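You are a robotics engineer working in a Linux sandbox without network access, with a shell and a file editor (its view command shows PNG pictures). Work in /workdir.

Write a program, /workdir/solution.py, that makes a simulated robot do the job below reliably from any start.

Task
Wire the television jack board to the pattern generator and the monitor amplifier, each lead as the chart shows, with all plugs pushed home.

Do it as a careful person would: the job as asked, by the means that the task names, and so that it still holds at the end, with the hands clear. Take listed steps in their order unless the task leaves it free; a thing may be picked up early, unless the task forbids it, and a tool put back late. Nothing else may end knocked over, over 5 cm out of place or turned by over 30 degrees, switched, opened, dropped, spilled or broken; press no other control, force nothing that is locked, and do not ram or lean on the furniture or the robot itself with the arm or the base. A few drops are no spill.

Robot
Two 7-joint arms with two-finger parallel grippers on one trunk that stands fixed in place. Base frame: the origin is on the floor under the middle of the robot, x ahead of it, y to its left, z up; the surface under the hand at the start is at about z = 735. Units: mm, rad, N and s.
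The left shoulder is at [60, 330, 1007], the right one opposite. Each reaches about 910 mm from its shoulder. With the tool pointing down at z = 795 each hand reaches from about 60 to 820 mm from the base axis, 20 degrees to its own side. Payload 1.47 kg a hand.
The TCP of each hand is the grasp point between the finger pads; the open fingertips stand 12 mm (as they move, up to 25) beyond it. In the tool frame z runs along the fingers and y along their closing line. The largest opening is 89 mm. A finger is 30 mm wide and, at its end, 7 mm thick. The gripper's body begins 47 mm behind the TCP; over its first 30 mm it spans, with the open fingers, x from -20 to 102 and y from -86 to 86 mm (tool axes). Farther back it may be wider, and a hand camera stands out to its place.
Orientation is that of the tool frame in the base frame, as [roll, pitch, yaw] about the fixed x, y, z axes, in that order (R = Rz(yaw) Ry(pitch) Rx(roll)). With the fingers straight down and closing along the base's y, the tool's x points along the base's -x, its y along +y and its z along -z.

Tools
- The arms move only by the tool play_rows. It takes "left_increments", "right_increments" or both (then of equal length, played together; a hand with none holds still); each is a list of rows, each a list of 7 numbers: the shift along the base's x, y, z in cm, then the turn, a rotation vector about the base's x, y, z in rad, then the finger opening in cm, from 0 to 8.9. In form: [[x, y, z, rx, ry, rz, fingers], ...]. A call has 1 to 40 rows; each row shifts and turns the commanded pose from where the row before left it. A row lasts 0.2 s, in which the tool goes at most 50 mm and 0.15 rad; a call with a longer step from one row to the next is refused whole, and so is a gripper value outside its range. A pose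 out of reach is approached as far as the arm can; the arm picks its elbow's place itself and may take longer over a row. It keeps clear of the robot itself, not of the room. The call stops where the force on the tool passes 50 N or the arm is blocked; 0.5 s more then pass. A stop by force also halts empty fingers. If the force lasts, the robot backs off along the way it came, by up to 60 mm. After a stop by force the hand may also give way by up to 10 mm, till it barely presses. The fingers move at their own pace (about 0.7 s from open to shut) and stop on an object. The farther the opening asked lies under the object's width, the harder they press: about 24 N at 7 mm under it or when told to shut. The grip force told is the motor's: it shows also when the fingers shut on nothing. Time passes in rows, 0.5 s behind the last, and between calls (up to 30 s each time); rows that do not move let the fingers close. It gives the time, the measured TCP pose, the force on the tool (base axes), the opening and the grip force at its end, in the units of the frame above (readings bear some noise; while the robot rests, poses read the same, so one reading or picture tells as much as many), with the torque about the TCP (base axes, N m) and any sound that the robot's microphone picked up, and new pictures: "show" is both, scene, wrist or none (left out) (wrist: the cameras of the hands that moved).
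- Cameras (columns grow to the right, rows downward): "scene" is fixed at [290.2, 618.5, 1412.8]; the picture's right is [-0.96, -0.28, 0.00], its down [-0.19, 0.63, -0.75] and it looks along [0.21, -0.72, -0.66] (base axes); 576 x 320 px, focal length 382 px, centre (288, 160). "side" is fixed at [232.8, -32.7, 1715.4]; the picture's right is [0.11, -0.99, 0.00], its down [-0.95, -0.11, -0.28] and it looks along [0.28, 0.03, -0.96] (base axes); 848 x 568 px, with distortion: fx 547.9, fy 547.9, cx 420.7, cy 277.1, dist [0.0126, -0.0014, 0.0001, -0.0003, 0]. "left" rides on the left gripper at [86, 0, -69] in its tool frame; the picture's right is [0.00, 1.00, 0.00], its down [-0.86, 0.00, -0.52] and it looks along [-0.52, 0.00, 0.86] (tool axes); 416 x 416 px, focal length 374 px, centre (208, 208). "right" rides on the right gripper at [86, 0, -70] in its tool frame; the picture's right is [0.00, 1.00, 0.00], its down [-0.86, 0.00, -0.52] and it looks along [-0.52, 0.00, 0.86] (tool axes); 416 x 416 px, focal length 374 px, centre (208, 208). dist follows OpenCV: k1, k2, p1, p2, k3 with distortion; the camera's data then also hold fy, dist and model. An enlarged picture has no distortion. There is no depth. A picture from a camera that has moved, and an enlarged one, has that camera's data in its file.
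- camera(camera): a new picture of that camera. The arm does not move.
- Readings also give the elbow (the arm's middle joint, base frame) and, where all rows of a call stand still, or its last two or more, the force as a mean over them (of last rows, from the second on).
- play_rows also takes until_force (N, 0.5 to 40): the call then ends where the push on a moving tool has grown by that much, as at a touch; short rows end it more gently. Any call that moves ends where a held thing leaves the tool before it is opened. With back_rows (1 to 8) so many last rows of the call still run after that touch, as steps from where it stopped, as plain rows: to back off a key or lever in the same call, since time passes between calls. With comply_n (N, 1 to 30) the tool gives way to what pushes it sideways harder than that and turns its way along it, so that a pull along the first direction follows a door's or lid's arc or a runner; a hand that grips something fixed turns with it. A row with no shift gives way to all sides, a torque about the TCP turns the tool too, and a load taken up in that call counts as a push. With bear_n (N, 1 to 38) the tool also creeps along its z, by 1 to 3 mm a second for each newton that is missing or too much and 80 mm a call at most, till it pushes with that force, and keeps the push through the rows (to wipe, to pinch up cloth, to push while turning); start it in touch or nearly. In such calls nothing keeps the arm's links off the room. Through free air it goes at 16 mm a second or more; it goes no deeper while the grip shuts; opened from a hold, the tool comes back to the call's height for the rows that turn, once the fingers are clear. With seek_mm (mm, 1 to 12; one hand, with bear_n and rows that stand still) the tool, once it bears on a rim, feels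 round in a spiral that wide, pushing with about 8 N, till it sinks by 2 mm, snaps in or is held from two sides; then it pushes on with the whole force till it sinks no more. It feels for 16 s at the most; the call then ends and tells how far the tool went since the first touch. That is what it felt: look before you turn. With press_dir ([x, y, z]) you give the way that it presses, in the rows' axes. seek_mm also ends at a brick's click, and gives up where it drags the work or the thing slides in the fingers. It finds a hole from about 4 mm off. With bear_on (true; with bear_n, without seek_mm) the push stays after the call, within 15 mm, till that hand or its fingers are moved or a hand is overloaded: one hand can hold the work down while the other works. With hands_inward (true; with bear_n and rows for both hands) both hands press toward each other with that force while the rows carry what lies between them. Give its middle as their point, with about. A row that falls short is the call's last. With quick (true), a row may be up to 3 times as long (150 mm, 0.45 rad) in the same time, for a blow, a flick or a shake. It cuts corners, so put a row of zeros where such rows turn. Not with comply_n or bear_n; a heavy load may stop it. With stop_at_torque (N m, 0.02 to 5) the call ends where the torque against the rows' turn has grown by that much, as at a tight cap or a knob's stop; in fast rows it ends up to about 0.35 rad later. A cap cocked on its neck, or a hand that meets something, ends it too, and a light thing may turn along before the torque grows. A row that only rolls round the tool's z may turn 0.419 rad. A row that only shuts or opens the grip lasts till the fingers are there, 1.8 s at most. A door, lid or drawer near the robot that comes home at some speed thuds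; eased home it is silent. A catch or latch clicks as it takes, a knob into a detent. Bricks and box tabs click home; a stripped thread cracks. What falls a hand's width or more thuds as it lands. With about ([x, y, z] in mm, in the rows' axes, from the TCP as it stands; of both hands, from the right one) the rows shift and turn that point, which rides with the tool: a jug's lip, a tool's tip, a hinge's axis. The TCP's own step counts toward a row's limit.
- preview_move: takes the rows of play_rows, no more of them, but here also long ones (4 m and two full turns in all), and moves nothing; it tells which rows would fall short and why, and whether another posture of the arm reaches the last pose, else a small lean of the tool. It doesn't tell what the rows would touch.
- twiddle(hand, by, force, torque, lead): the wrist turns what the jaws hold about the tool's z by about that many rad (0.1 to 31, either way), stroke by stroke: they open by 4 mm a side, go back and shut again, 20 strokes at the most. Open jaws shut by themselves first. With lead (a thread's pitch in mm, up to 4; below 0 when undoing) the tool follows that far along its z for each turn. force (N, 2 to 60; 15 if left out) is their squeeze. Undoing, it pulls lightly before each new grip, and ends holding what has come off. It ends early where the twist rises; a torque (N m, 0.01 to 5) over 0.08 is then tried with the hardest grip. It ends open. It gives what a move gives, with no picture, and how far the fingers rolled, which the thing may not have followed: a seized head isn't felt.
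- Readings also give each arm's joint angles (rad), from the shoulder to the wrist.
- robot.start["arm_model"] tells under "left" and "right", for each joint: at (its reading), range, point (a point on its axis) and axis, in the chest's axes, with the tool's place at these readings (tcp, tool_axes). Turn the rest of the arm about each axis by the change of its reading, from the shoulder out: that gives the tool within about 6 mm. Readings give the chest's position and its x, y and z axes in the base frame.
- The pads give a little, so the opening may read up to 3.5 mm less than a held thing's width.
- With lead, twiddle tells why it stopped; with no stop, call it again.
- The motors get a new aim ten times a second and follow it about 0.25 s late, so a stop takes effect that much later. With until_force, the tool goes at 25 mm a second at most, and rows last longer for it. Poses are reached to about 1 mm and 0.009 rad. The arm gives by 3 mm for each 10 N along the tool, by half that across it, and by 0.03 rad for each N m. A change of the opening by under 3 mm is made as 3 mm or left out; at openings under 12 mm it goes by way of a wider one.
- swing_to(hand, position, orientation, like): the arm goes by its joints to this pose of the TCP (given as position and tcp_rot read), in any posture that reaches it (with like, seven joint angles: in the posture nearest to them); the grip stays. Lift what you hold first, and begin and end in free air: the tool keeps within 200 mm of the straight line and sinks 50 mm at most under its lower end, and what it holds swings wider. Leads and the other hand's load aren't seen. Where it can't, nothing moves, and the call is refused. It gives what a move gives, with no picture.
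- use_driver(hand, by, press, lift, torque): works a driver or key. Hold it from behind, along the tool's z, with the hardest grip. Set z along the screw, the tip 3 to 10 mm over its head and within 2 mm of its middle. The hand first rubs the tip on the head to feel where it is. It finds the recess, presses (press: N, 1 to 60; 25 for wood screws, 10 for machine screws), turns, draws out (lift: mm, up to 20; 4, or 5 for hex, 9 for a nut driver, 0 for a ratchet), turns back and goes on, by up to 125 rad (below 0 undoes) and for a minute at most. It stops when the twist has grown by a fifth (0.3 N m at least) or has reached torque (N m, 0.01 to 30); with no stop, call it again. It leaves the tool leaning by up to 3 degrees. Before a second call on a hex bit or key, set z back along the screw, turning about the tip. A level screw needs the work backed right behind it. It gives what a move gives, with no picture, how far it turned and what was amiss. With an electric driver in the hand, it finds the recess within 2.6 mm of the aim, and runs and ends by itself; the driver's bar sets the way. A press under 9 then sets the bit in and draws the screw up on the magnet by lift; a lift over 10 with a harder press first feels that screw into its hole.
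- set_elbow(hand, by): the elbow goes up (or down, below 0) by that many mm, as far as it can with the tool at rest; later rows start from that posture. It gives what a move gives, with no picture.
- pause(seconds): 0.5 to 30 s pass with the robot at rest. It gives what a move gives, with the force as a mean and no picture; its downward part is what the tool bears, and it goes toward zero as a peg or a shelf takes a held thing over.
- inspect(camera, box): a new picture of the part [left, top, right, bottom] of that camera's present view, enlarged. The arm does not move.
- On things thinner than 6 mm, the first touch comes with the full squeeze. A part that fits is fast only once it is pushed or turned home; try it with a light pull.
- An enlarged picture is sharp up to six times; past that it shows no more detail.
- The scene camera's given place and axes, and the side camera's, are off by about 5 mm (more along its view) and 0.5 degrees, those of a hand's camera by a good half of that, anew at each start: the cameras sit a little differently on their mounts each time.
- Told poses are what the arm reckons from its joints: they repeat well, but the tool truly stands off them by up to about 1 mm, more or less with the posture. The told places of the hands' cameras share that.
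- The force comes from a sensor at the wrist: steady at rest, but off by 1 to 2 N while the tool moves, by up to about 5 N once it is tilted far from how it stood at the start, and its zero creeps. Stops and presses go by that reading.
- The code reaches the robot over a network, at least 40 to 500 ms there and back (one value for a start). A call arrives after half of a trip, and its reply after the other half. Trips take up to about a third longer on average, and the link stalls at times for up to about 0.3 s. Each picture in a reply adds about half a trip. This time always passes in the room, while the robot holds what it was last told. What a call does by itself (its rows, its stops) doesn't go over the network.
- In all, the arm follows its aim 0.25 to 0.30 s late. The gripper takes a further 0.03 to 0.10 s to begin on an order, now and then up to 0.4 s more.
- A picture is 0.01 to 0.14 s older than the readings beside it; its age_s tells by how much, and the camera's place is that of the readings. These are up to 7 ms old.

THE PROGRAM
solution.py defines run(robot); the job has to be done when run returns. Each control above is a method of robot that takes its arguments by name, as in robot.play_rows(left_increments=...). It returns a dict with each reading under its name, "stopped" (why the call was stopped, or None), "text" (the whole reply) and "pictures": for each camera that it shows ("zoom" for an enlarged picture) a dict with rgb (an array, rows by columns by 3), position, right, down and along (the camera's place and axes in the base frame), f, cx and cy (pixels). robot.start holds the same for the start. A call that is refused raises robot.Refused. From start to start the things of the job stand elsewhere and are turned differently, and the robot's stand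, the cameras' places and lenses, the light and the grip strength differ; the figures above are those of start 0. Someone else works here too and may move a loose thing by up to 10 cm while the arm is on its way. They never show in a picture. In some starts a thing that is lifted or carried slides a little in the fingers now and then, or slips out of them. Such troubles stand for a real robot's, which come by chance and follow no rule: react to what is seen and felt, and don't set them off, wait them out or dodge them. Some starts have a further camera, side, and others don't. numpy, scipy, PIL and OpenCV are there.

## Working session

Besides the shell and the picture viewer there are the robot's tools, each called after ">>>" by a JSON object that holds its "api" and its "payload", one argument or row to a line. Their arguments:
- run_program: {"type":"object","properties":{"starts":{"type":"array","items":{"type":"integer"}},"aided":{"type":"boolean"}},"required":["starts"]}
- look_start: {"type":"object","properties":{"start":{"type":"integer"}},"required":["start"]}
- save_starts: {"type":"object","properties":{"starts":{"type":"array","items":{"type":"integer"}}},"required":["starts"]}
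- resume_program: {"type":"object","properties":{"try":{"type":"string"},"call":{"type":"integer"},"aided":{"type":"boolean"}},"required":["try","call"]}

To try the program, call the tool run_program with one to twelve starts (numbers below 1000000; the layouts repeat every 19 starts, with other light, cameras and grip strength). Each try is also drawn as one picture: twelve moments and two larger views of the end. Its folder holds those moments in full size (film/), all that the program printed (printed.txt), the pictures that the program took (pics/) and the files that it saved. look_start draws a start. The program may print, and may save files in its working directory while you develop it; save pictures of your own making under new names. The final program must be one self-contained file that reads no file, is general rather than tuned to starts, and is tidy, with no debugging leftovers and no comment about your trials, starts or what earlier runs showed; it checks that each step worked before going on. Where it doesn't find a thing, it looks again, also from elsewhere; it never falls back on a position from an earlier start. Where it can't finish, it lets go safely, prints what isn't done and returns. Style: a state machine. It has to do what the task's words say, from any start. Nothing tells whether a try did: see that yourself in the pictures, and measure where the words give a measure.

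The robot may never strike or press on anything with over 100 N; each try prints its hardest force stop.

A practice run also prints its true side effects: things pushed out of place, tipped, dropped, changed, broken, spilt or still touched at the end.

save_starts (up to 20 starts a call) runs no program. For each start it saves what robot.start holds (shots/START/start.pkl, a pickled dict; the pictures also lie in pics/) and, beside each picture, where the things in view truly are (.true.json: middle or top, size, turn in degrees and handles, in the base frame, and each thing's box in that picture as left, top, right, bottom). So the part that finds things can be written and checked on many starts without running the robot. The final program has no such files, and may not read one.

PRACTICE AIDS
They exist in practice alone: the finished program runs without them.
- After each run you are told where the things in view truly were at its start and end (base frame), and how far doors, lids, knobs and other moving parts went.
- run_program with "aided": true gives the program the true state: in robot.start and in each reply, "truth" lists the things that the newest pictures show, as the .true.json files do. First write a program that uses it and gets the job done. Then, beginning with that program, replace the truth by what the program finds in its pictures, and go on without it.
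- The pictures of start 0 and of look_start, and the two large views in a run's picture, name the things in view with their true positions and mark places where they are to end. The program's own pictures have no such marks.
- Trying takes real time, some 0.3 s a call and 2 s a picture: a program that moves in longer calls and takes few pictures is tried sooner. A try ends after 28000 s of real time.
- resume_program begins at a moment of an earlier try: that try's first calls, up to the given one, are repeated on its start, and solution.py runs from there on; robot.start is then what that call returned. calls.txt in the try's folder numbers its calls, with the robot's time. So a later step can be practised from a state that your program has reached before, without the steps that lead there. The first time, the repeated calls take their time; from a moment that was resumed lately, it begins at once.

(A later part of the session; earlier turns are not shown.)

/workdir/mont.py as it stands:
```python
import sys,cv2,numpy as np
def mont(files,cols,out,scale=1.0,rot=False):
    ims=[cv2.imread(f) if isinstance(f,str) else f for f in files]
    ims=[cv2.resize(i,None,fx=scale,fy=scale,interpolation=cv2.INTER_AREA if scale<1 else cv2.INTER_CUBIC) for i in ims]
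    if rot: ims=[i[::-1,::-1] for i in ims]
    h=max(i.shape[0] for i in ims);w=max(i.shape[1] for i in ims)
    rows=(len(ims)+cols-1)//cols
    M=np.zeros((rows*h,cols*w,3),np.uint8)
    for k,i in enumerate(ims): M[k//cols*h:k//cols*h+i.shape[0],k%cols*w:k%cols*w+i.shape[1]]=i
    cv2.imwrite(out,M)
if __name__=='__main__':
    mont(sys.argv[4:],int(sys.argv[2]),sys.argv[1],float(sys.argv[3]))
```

View /workdir/v/a.png

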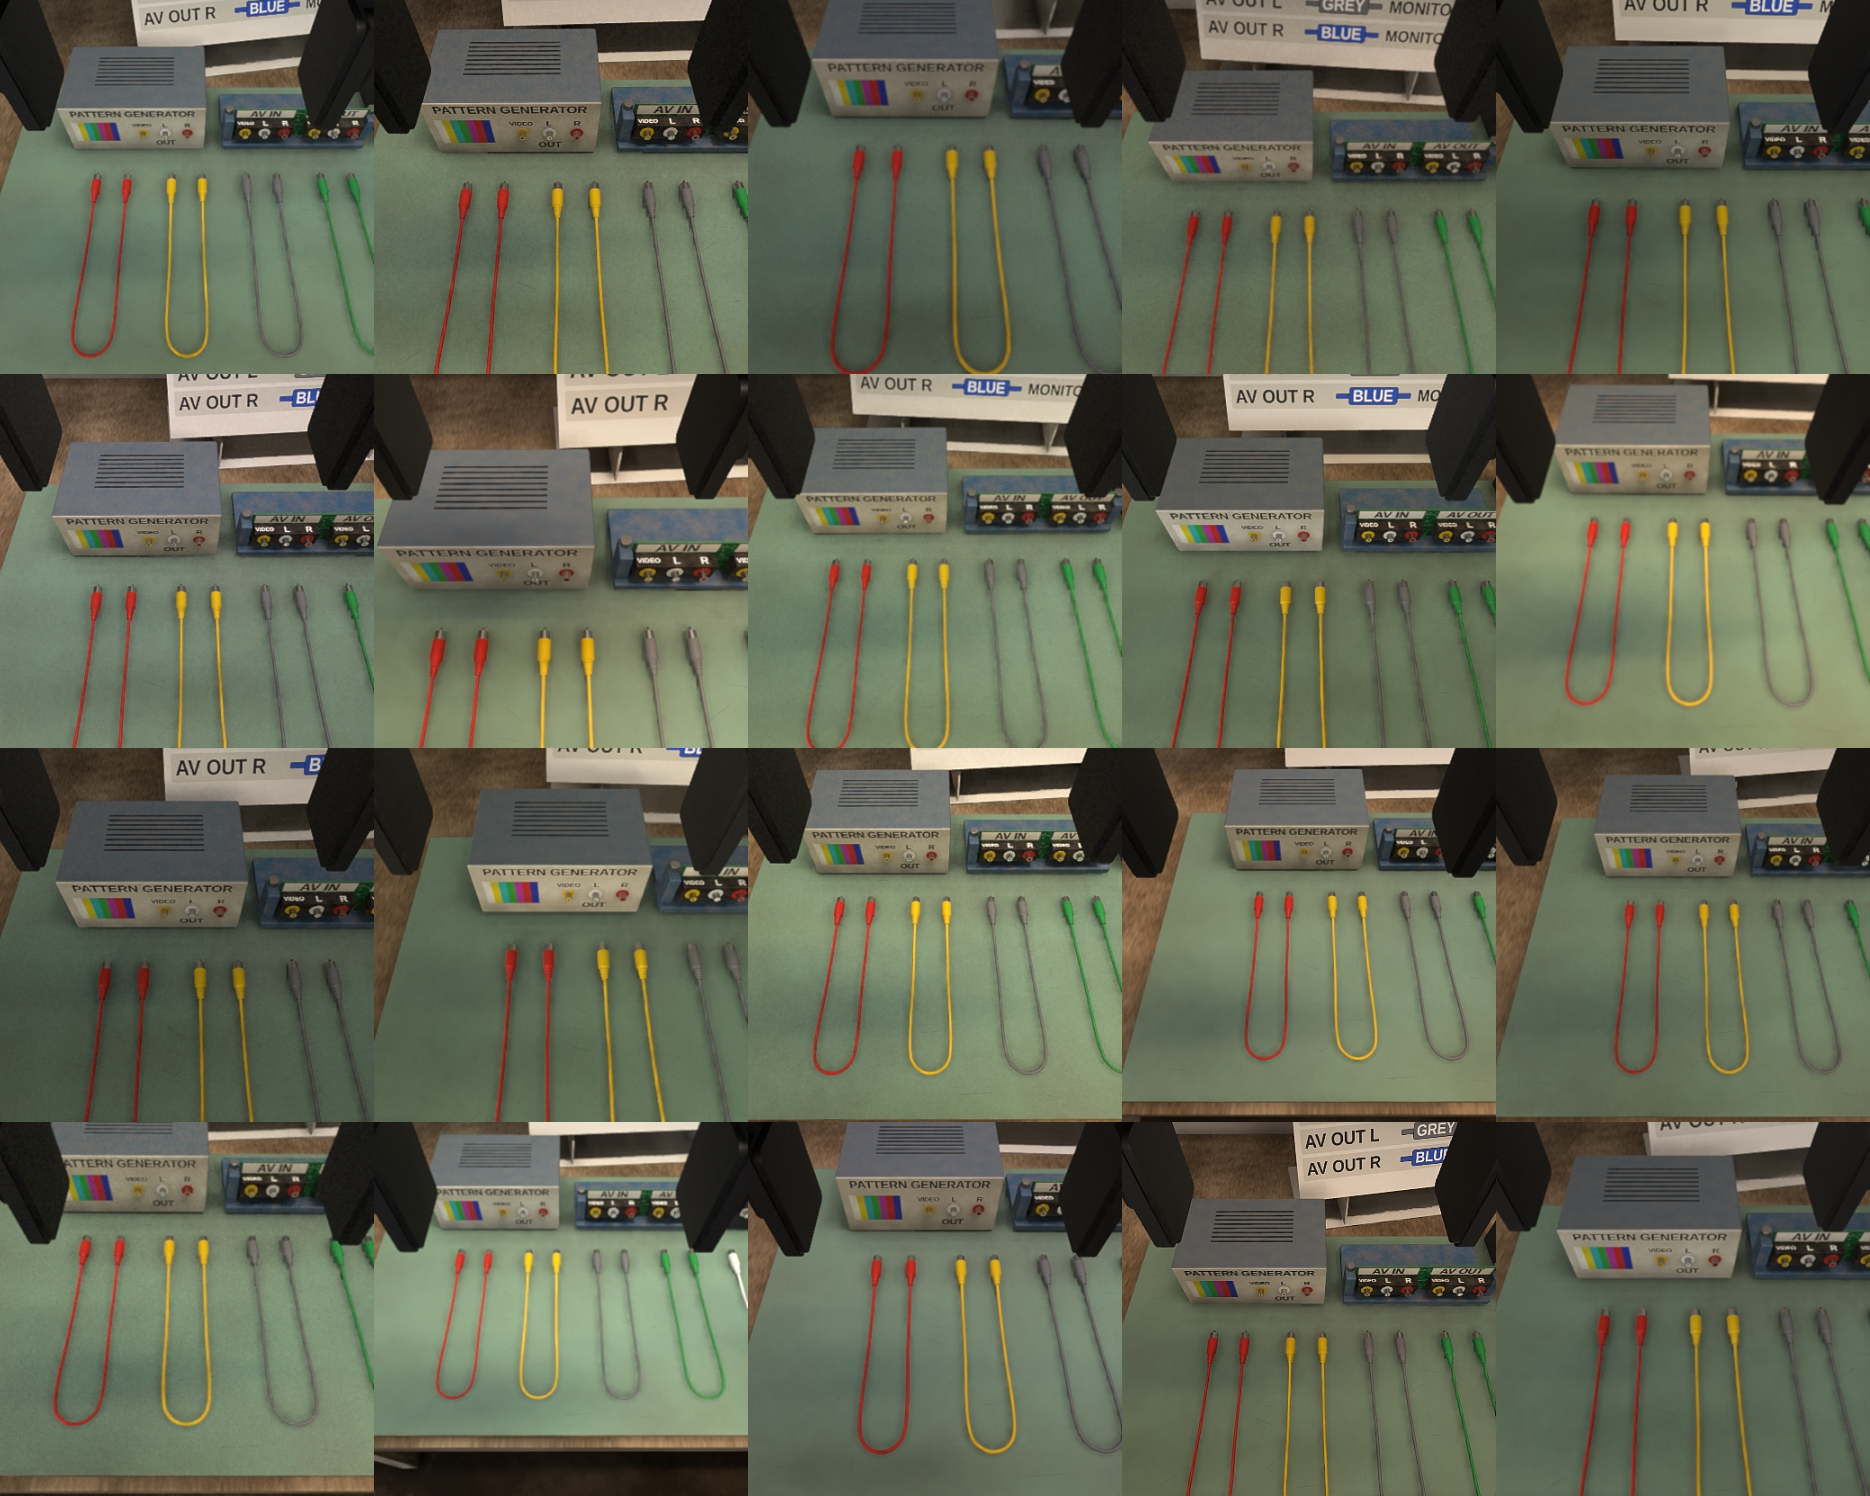

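View /workdir/v/b.png

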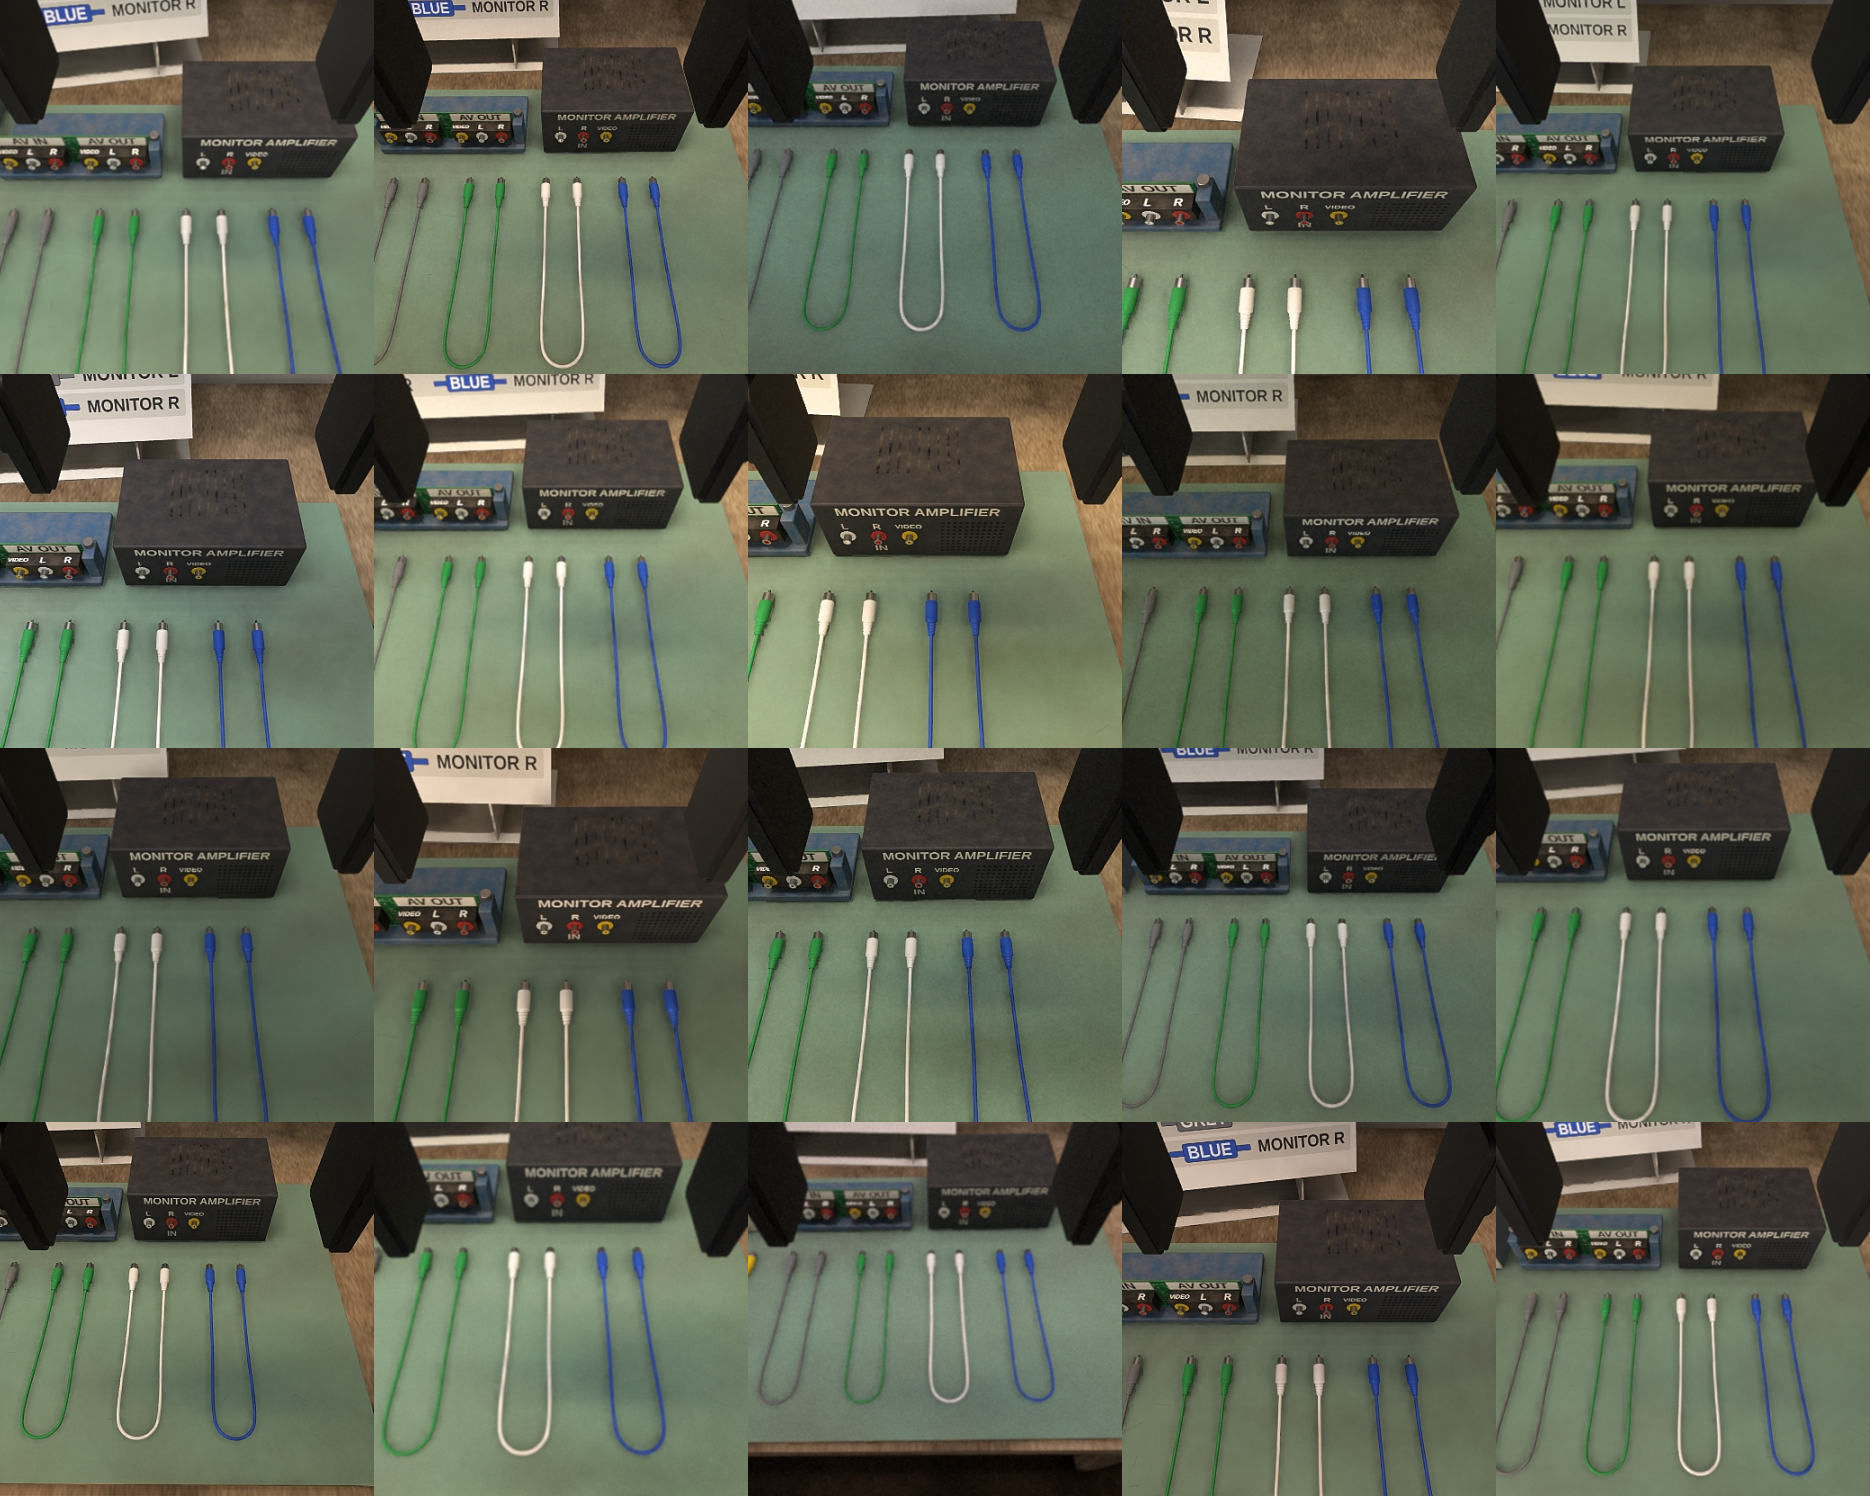

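```bash
cd /workdir; cat > base.py <<'E'
import numpy as np, cv2, pickle, time
from scipy.spatial.transform import Rotation as Rot
DOWN=np.diag([-1.,1.,-1.])
def tool(yaw=0.,tilt=0.):
    return Rot.from_euler('z',yaw).as_matrix()@Rot.from_euler('y',-tilt).as_matrix()@DOWN
class Arm:
    def __init__(s,robot,hand):
        s.r=robot;s.h=hand;s.take(robot.start);s.open=robot.start[hand+'_grip_width']
    def take(s,rep):
        s.rep=rep;s.p=np.array(rep[s.h+'_position']);s.R=Rot.from_euler('xyz',rep[s.h+'_tcp_rot']).as_matrix()
    def rows(s,p,R,op,step=40,turn=.12):
        d=np.array(p,float)-s.p;rv=Rot.from_matrix(R@s.R.T).as_rotvec()
        n=int(max(1,np.ceil(np.linalg.norm(d)/step),np.ceil(np.linalg.norm(rv)/turn)))
        return [[*map(float,d/n/10),*map(float,rv/n),min(8.9,op/10)]]*n
    def play(s,rows,**k):
        t=time.time()
        rep=s.r.play_rows(**{s.h+'_increments':rows},**k);s.take(rep)
        h=s.h
        print('%s t=%.1f (%.1fs)'%(h,rep['t'],time.time()-t),rep[h+'_position'],rep[h+'_tcp_rot'],'F',rep[h+'_wrist_force'],'T',rep[h+'_ft_torque'],'w',rep[h+'_grip_width'],rep[h+'_grasp_force'],rep['stopped'],{k:v for k,v in rep.items() if not k.startswith(('left_','right_','chest')) and k not in('t','text','pictures','stopped','truth')})
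        return rep
    def go(s,p=None,R=None,op=None,step=40,hold=0,**k):
        if op is not None: s.open=op
        return s.play(s.rows(s.p if p is None else p,s.R if R is None else R,s.open,step)+[[0,0,0,0,0,0,min(8.9,s.open/10)]]*hold,**k)
N=[0]
def shot(robot,cam,box=None,name=None):
    t=time.time()
    rep=robot.camera(camera=cam) if box is None else robot.inspect(camera=cam,box=[int(b) for b in box])
    p=list(rep['pictures'].values())[0]
    name=name or 's%02d'%N[0];N[0]+=1
    pickle.dump(rep,open(name+'.pkl','wb'))
    print(name,cam,box,p['rgb'].shape,p['f'],p['cx'],p['cy'],'%.1fs'%(time.time()-t))
    return p
def proj(p,X):
    d=np.array(X)-p['position'];z=d@p['along']
    return np.stack([p['cx']+p['f']*(d@p['right'])/z,p['cy']+p['f']*(d@p['down'])/z],-1)
def zoom(robot,cam,p,X,half):
    u=proj(p,X);H,W=p['rgb'].shape[:2]
    u=np.clip(u,half,[W-half,H-half])
    return shot(robot,cam,[u[0]-half,u[1]-half,u[0]+half,u[1]+half])
E
cat base.py > solution.py; cat >> solution.py <<'E'
def run(robot):
    L=Arm(robot,'left');R=Arm(robot,'right')
    print([t['name'] for t in robot.start['truth']])
    rep=L.go([560,170,830],tool(0,0.5),89)
    print(rep['text'])
    p=shot(robot,'left')
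    shot(robot,'left',[104,150,312,358])
    shot(robot,'left',[0,0,416,416])
    L.go([560,-20,830],tool(0,0.5),89)
    p=shot(robot,'left')
    shot(robot,'left',[104,150,312,358])
    L.go([540,120,790],tool(0,0),40)
    p=shot(robot,'left')
    zoom(robot,'left',p,[523,120,752],70)
    s=shot(robot,'scene')
    zoom(robot,'scene',s,[523,120,820],70)
    L.go([520,120,762],tool(0,0),35,step=10,until_force=5)
    L.go(op=0,hold=1)
    p=shot(robot,'left')
    zoom(robot,'scene',s,[523,120,770],25)
    L.go([520,120,790],step=10)
    p=shot(robot,'left')
    shot(robot,'left',[128,256,288,416])
    zoom(robot,'scene',s,[523,120,790],25)
    rep=robot.inspect(camera='left',box=[100,300,300,400]);print(rep['text'],rep.keys(),rep['pictures']['zoom']['rgb'].shape)
E
```

```text
(no output)
```

>>> {"api": "run_program", "payload": {
  "starts": [0],
  "aided": true
}}

```text
start 0: the program ran to its end; ended at 15 s after 21 calls; force stops 0; side effects: av yellow plug b is still touched; picture: runs/002_start0/film.png
truly, at the start (base frame, mm): yellow patch lead middle [398.0, 142.0, 748.0]; yellow patch plug middle [523.0, 164.0, 752.0], turned -90.0 degrees; yellow patch plug middle [523.0, 120.0, 752.0], turned -90.0 degrees; white patch lead middle [398.0, -182.0, 748.0]; white patch plug middle [522.0, -160.0, 752.0], turned -90.0 degrees; white patch plug middle [522.0, -204.0, 752.0], turned -90.0 degrees; red patch lead middle [398.0, 250.0, 748.0]; red patch plug middle [523.0, 272.0, 752.0], turned -90.0 degrees; red patch plug middle [523.0, 228.0, 752.0], turned -90.0 degrees; green patch lead middle [398.0, -74.0, 748.0]; green patch plug middle [522.0, -52.0, 752.0], turned -90.0 degrees; green patch plug middle [522.0, -96.0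, 752.0], turned -90.0 degrees; grey patch lead middle [398.0, 34.0, 748.0]; grey patch plug middle [523.0, 56.0, 752.0], turned -90.0 degrees; grey patch plug middle [522.0, 12.0, 752.0], turned -90.0 degrees; blue patch lead middle [398.0, -290.0, 748.0]
truly, at the end (base frame, mm): yellow patch lead middle [396.0, 142.0, 752.0]; yellow patch plug middle [523.0, 164.0, 752.0], turned -90.0 degrees; yellow patch plug middle [517.0, 122.0, 770.0], turned -90.0 degrees; white patch lead middle [398.0, -182.0, 748.0]; white patch plug middle [522.0, -160.0, 752.0], turned -90.0 degrees; white patch plug middle [522.0, -204.0, 752.0], turned -90.0 degrees; red patch lead middle [398.0, 250.0, 748.0]; red patch plug middle [523.0, 272.0, 752.0], turned -90.0 degrees; red patch plug middle [523.0, 228.0, 752.0], turned -90.0 degrees; green patch lead middle [398.0, -74.0, 748.0]; green patch plug middle [522.0, -52.0, 752.0], turned -90.0 degrees; green patch plug middle [522.0, -96.0, 752.0], turned -90.0 degrees; grey patch lead middle [398.0, 34.0, 748.0]; grey patch plug middle [523.0, 56.0, 752.0], turned -90.0 degrees; grey patch plug middle [522.0, 12.0, 752.0], turned -90.0 degrees; blue patch lead middle [398.0, -290.0, 748.0]
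9s) [559.4, -20.9, 830.5] [-3.14, 0.506, -3.14] F [-0.3, -1.0, -0.2] T [0.13, -0.06, 0.06] w 88.9 0.1 None {"left joints allow a turn about the tool's z of": [1.222, -6.109]}
s03 left None (416, 416, 3) 373.6 208.0 208.0 0.6s
s04 left [104, 150, 312, 358] (416, 416, 3) 747.1 208.0 116.0 0.3s
left t=7.3 (0.9s) [539.7, 120.6, 790.0] [3.141, -0.002, 3.141] F [-0.2, 0.0, 0.2] T [0.0, -0.02, 0.0] w 39.9 0.0 None {"left joints allow a turn about the tool's z of": [1.047, -6.283]}
s05 left None (416, 416, 3) 373.6 208.0 208.0 0.4s
s06 left [np.float64(135.3273791266994), np.float64(147.84361200790238), np.float64(275.3273791266994), np.float64(287.8436120079024)] (416, 416, 3) 1110.0 216.9 181.3 0.3s
s07 scene None (320, 576, 3) 381.6 288.0 160.0 0.4s
s08 scene [np.float64(178.6268230328083), np.float64(130.34991971577222), np.float64(318.62682303280826), np.float64(270.3499197157722)] (320, 576, 3) 872.3 379.4 68.6 0.4s
left t=10.4 (1.2s) [525.5, 119.8, 769.6] [3.14, -0.002, 3.141] F [-0.5, 0.2, 0.7] T [-0.02, 0.07, -0.01] w 35.3 0.0 stopped in row 4 (left hand): the force on the tool changed by as much as was asked; the commanded pose now lies on the row's line, as far along as the tool got {"left joints allow a turn about the tool's z of": [1.047, -6.283], 'stopped in row 4 (left hand)': "the force on the tool changed by as much as was asked; the commanded pose now lies on the row's line, as far along as the tool got"}
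left t=11.9 (1.2s) [525.8, 119.8, 770.2] [3.141, -0.002, 3.141] F [0.6, -1.2, 1.9] T [0.02, 0.06, 0.01] w 13.3 23.3 None {"left joints allow a turn about the tool's z of": [1.047, -6.283]}
s09 left None (416, 416, 3) 373.6 208.0 208.0 0.5s
s10 scene [np.float64(225.19015969979952), np.float64(190.91938495072006), np.float64(275.19015969979955), np.float64(240.91938495072006)] (320, 576, 3) 2442.6 531.2 -192.0 0.7s
left t=13.6 (1.8s) [520.1, 121.2, 788.5] [3.14, -0.002, 3.141] F [0.2, -0.1, -0.4] T [0.02, 0.03, 0.0] w 13.3 23.8 None {"left joints allow a turn about the tool's z of": [1.047, -6.283]}
s11 left None (416, 416, 3) 373.6 208.0 208.0 0.6s
s12 left [128, 256, 288, 416] (416, 416, 3) 971.2 208.0 -124.8 0.5s
s13 scene [np.float64(224.57996304155841), np.float64(184.8423601757235), np.float64(274.5799630415584), np.float64(234.8423601757235)] (320, 576, 3) 2442.6 537.6 -153.6 0.7s
2.08 times; it has an f, cx and cy of its own dict_keys(['stopped', 'text', '2.08 times; it has an f, cx and cy of its own', 'truth', 'pictures']) (416, 416, 3)
```

```bash
cd /workdir; ls runs/002_start0 runs/002_start0/*/; cut -c1-400 runs/002_start0/printed.txt | head -50; cat runs/002_start0/calls.txt | cut -c1-200
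```

```text
runs/002_start0:
calls.txt
film
film.png
pics
printed.txt
s00.pkl
s01.pkl
s02.pkl
s03.pkl
s04.pkl
s05.pkl
s06.pkl
s07.pkl
s08.pkl
s09.pkl
s10.pkl
s11.pkl
s12.pkl
s13.pkl
solution.py

runs/002_start0/film/:
00_0s.png
01_0s.png
02_5s.png
03_5s.png
04_5s.png
05_8s.png
06_8s.png
07_14s.png
08_14s.png
09_14s.png
10_15s.png
11_15s.png

runs/002_start0/pics/:
000_left.json
000_left.png
000_right.json
000_right.png
000_scene.json
000_scene.png
000_side.json
000_side.png
002_left.json
002_left.png
003_zoom.json
003_zoom.png
004_zoom.json
004_zoom.png
007_left.json
007_left.png
008_zoom.json
008_zoom.png
010_left.json
010_left.png
011_zoom.json
011_zoom.png
012_scene.json
012_scene.png
013_zoom.json
013_zoom.png
016_left.json
016_left.png
017_zoom.json
017_zoom.png
020_left.json
020_left.png
021_zoom.json
021_zoom.png
022_zoom.json
022_zoom.png
023_zoom.json
023_zoom.png
['yellow patch lead', 'yellow patch plug', 'yellow patch plug', 'white patch lead', 'white patch plug', 'white patch plug', 'red patch lead', 'red patch plug', 'red patch plug', 'green patch lead', 'green patch plug', 'green patch plug', 'grey patch lead', 'grey patch plug', 'grey patch plug', 'blue patch lead']
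left t=2.5 (1.2s) [559.8, 170.4, 829.5] [-3.14, 0.496, 3.141] F [-0.2, -0.6, -0.2] T [0.1, -0.04, 0.04] w 88.9 0.0 None {"left joints allow a turn about the tool's z of": [1.047, -6.283]}
t: 2.5
left_position: [559.8, 170.4, 829.5]
left_tcp_rot: [-3.14, 0.496, 3.141]
left_wrist_force: [-0.2, -0.6, -0.2]
left_ft_torque: [0.1, -0.04, 0.04]
left_grip_width: 88.9
left_grasp_force: 0.0
left_joint angles: [0.873, 0.262, -0.579, 2.41, -0.401, 0.044, -2.402]
left_elbow: [158.0, 258.1, 1278.9]
right_position: [434.7, -160.5, 1063.3]
right_tcp_rot: [-3.14, 0.003, 3.14]
right_wrist_force: [-0.1, 0.0, 0.4]
right_ft_torque: [0.0, -0.01, 0.0]
right_grip_width: 88.9
right_grasp_force: 0.0
right_joint angles: [1.489, -0.401, -0.878, 1.997, -0.312, 1.415, -2.438]
right_elbow: [93.0, -417.1, 1290.1]
left joints allow a turn about the tool's z of: [1.047, -6.283]
chest position: [-0.1, -0.0, 1006.9]
chest axes: [[1.0, 0.0, 0.0], [0.0, 1.0, 0.0], [0.0, 0.0, 1.0]]
s00 left None (416, 416, 3) 373.6 208.0 208.0 0.5s
s01 left [104, 150, 312, 358] (416, 416, 3) 747.1 208.0 116.0 0.4s
s02 left [0, 0, 416, 416] (416, 416, 3) 373.6 208.0 208.0 0.3s
left t=5.0 (0.9s) [559.4, -20.9, 830.5] [-3.14, 0.506, -3.14] F [-0.3, -1.0, -0.2] T [0.13, -0.06, 0.06] w 88.9 0.1 None {"left joints allow a turn about the tool's z of": [1.222, -6.109]}
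s03 left None (416, 416, 3) 373.6 208.0 208.0 0.6s
s04 left [104, 150, 312, 358] (416, 416, 3) 747.1 208.0 116.0 0.3s
left t=7.3 (0.9s) [539.7, 120.6, 790.0] [3.141, -0.002, 3.141] F [-0.2, 0.0, 0.2] T [0.0, -0.02, 0.0] w 39.9 0.0 None {"left joints allow a turn about the tool's z of": [1.047, -6.283]}
s05 left None (416, 416, 3) 373.6 208.0 208.0 0.4s
s06 left [np.float64(135.3273791266994), np.float64(147.84361200790238), np.float64(275.3273791266994), np.float64(287.8436120079024)] (416, 416, 3) 1110.0 216.9 181.3 0.3s
s07 scene None (320, 576, 3) 381.6 288.0 160.0 0.4s
s08 scene [np.float64(178.6268230328083), np.float64(130.34991971577222), np.float64(318.62682303280826), np.float64(270.3499197157722)] (320, 576, 3) 872.3 379.4 68.6 0.4s
left t=10.4 (1.2s) [525.5, 119.8, 769.6] [3.14, -0.002, 3.141] F [-0.5, 0.2, 0.7] T [-0.02, 0.07, -0.01] w 35.3 0.0 stopped in row 4 (left hand): the force on the tool changed by as much as was asked; the commanded pose now lies on the row's line, as far along as the tool got {"left joints allow a turn about the tool's z of": [1.047, -6.283], 'stopped in row 4 (left hand)': "the force on the tool 
left t=11.9 (1.2s) [525.8, 119.8, 770.2] [3.141, -0.002, 3.141] F [0.6, -1.2, 1.9] T [0.02, 0.06, 0.01] w 13.3 23.3 None {"left joints allow a turn about the tool's z of": [1.047, -6.283]}
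s09 left None (416, 416, 3) 373.6 208.0 208.0 0.5s
s10 scene [np.float64(225.19015969979952), np.float64(190.91938495072006), np.float64(275.19015969979955), np.float64(240.91938495072006)] (320, 576, 3) 2442.6 531.2 -192.0 0.7s
left t=13.6 (1.8s) [520.1, 121.2, 788.5] [3.14, -0.002, 3.141] F [0.2, -0.1, -0.4] T [0.02, 0.03, 0.0] w 13.3 23.8 None {"left joints allow a turn about the tool's z of": [1.047, -6.283]}
s11 left None (416, 416, 3) 373.6 208.0 208.0 0.6s
s12 left [128, 256, 288, 416] (416, 416, 3) 971.2 208.0 -124.8 0.5s
s13 scene [np.float64(224.57996304155841), np.float64(184.8423601757235), np.float64(274.5799630415584), np.float64(234.8423601757235)] (320, 576, 3) 2442.6 537.6 -153.6 0.7s
2.08 times; it has an f, cx and cy of its own dict_keys(['stopped', 'text', '2.08 times; it has an f, cx and cy of its own', 'truth', 'pictures']) (416, 416, 3)
1 2.5 s play_rows
2 2.6 s camera
3 2.8 s inspect
4 3.1 s inspect
5 5.0 s play_rows
6 5.2 s camera
7 5.4 s inspect
8 7.3 s play_rows
9 7.5 s camera
10 7.7 s inspect
11 7.9 s camera
12 8.2 s inspect
13 10.4 s play_rows
14 11.9 s play_rows
15 12.0 s camera
16 12.2 s inspect
17 13.6 s play_rows
18 13.8 s camera
19 14.0 s inspect
20 14.2 s inspect
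21 14.4 s inspect
```

View /workdir/runs/002_start0/film.png

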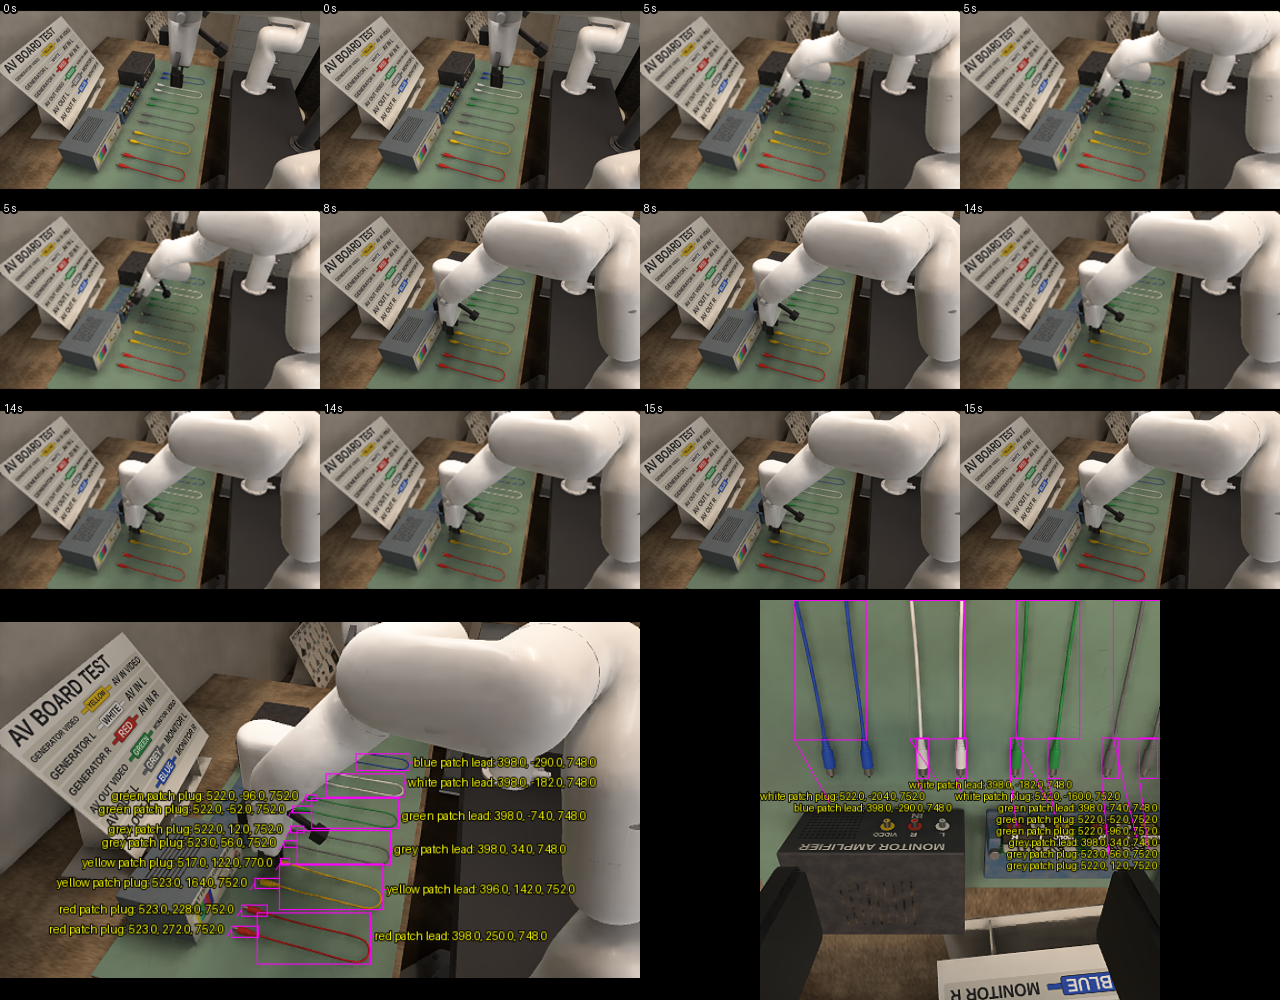

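```bash
cd /workdir; python3 -c "
from mont import *
d='runs/002_start0/pics/'
mont([d+x+'.png' for x in '002_left 003_zoom 007_left 008_zoom 010_left 011_zoom 016_left 021_zoom'.split()],4,'v/a.png',1,True)
mont([d+x+'.png' for x in '013_zoom 017_zoom 022_zoom'.split()],3,'v/b.png',1)
"
```

```text
(no output)
```

View /workdir/v/a.png

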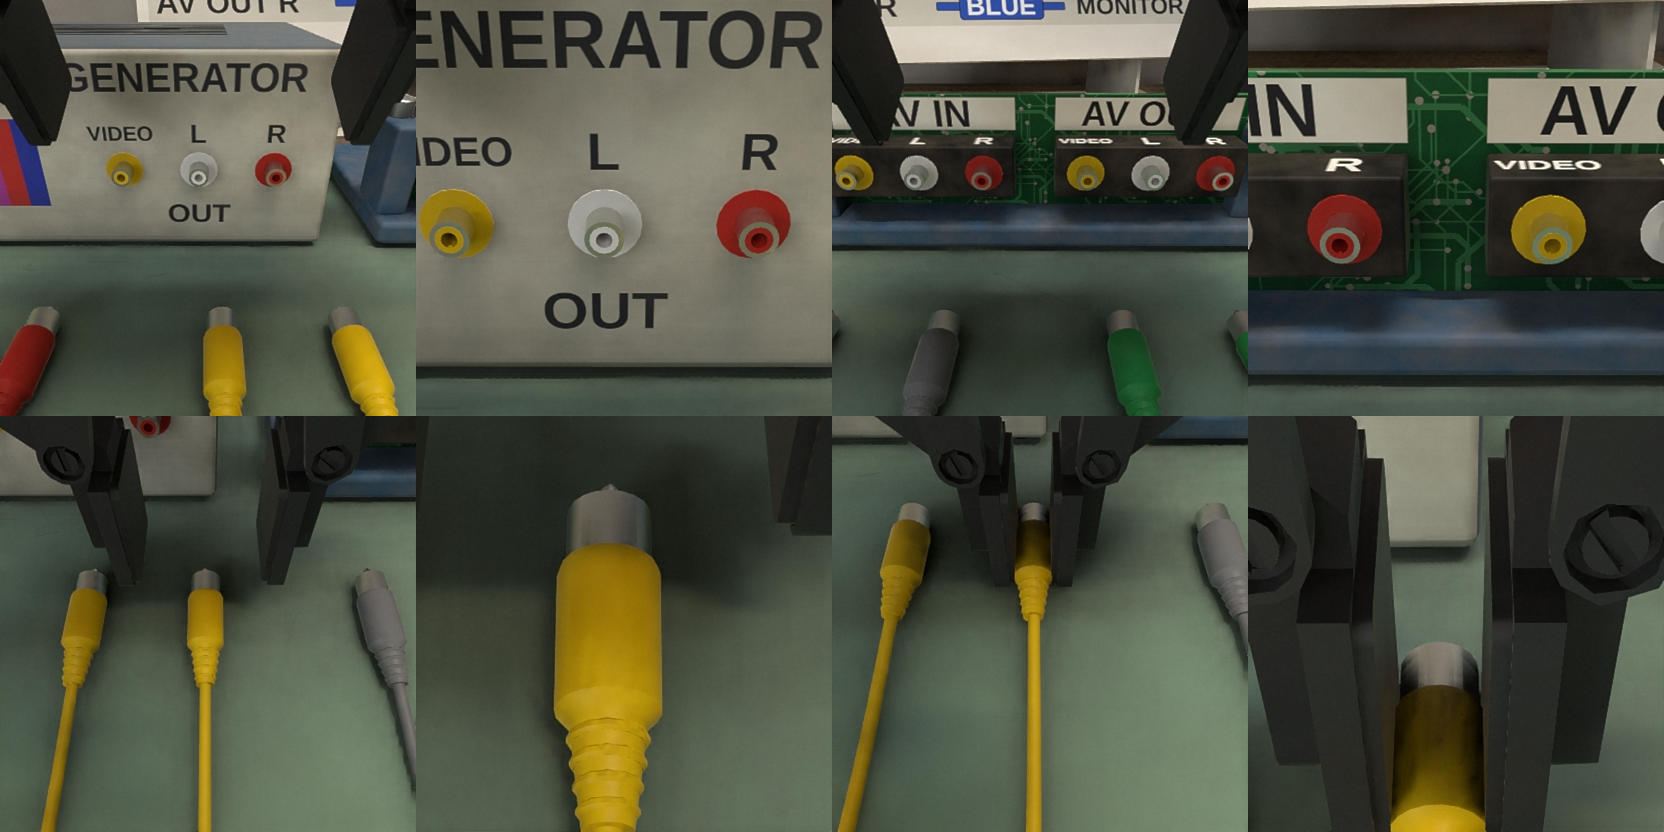

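View /workdir/v/b.png

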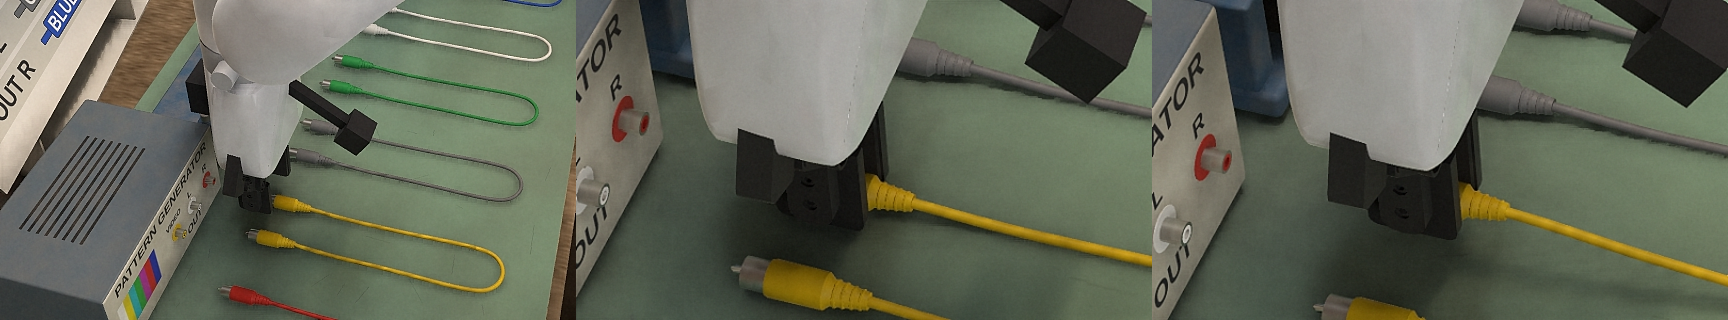

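```bash
cd /workdir; sed -i "s/,{k:v for k,v in rep.items() if not k.startswith(('left_','right_','chest')) and k not in('t','text','pictures','stopped','truth')})/,{k:v for k,v in rep.items() if not k.startswith(('left','right','chest','stopped')) and k not in('t','text','pictures','stopped','truth')})/; s/    print(name,cam,box.*//" base.py
cat base.py > solution.py; cat >> solution.py <<'E'
def run(robot):
    L=Arm(robot,'left');R=Arm(robot,'right')
    c=[t['centre'] for t in robot.start['truth'] if t['name']=='yellow patch lead'][0]
    o=np.array([c[0]-398,c[1]-142,0])
    for A,ys in ((L,[165,30]),(R,[-205,-70])):
        h=A.h;home=A.p.copy()
        A.go(o+[400,ys[0],900],tool(0,0),89)
        for op in (89,60,35,13):
            A.go(op=op,hold=2)
            shot(robot,h,None,'%s_f%d'%(h,op))
            shot(robot,h,[0,208,208,416],'%s_f%da'%(h,op))
            shot(robot,h,[208,208,416,416],'%s_f%db'%(h,op))
        k=0
        for (dx,dy,z,yaw,tilt) in [(560,0,850,0,.5),(560,0,850,.6,.4),(560,0,850,-.6,.4),(550,0,900,-1.0,.1),(550,0,900,0.9,.1),(560,0,880,0,-.15),(550,0,800,0,.3),(560,0,815,0,0),(560,25,815,0,0),(560,-25,815,0,0),(570,0,850,0,0),(530,0,800,0,0)]:
            A.go(o+[dx,ys[0]+dy,z],tool(yaw,tilt),89,hold=1)
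            shot(robot,h,None,'%s_v%02d'%(h,k));k+=1
        for (dx,dy,z,yaw,tilt) in [(560,0,830,0,.3),(560,25,815,0,0),(560,-25,815,0,0),(570,0,850,0,0)]:
            A.go(o+[dx,ys[1]+dy,z],tool(yaw,tilt),89,hold=1)
            shot(robot,h,None,'%s_v%02d'%(h,k));k+=1
        A.go(home,tool())
E
```

```text
(no output)
```

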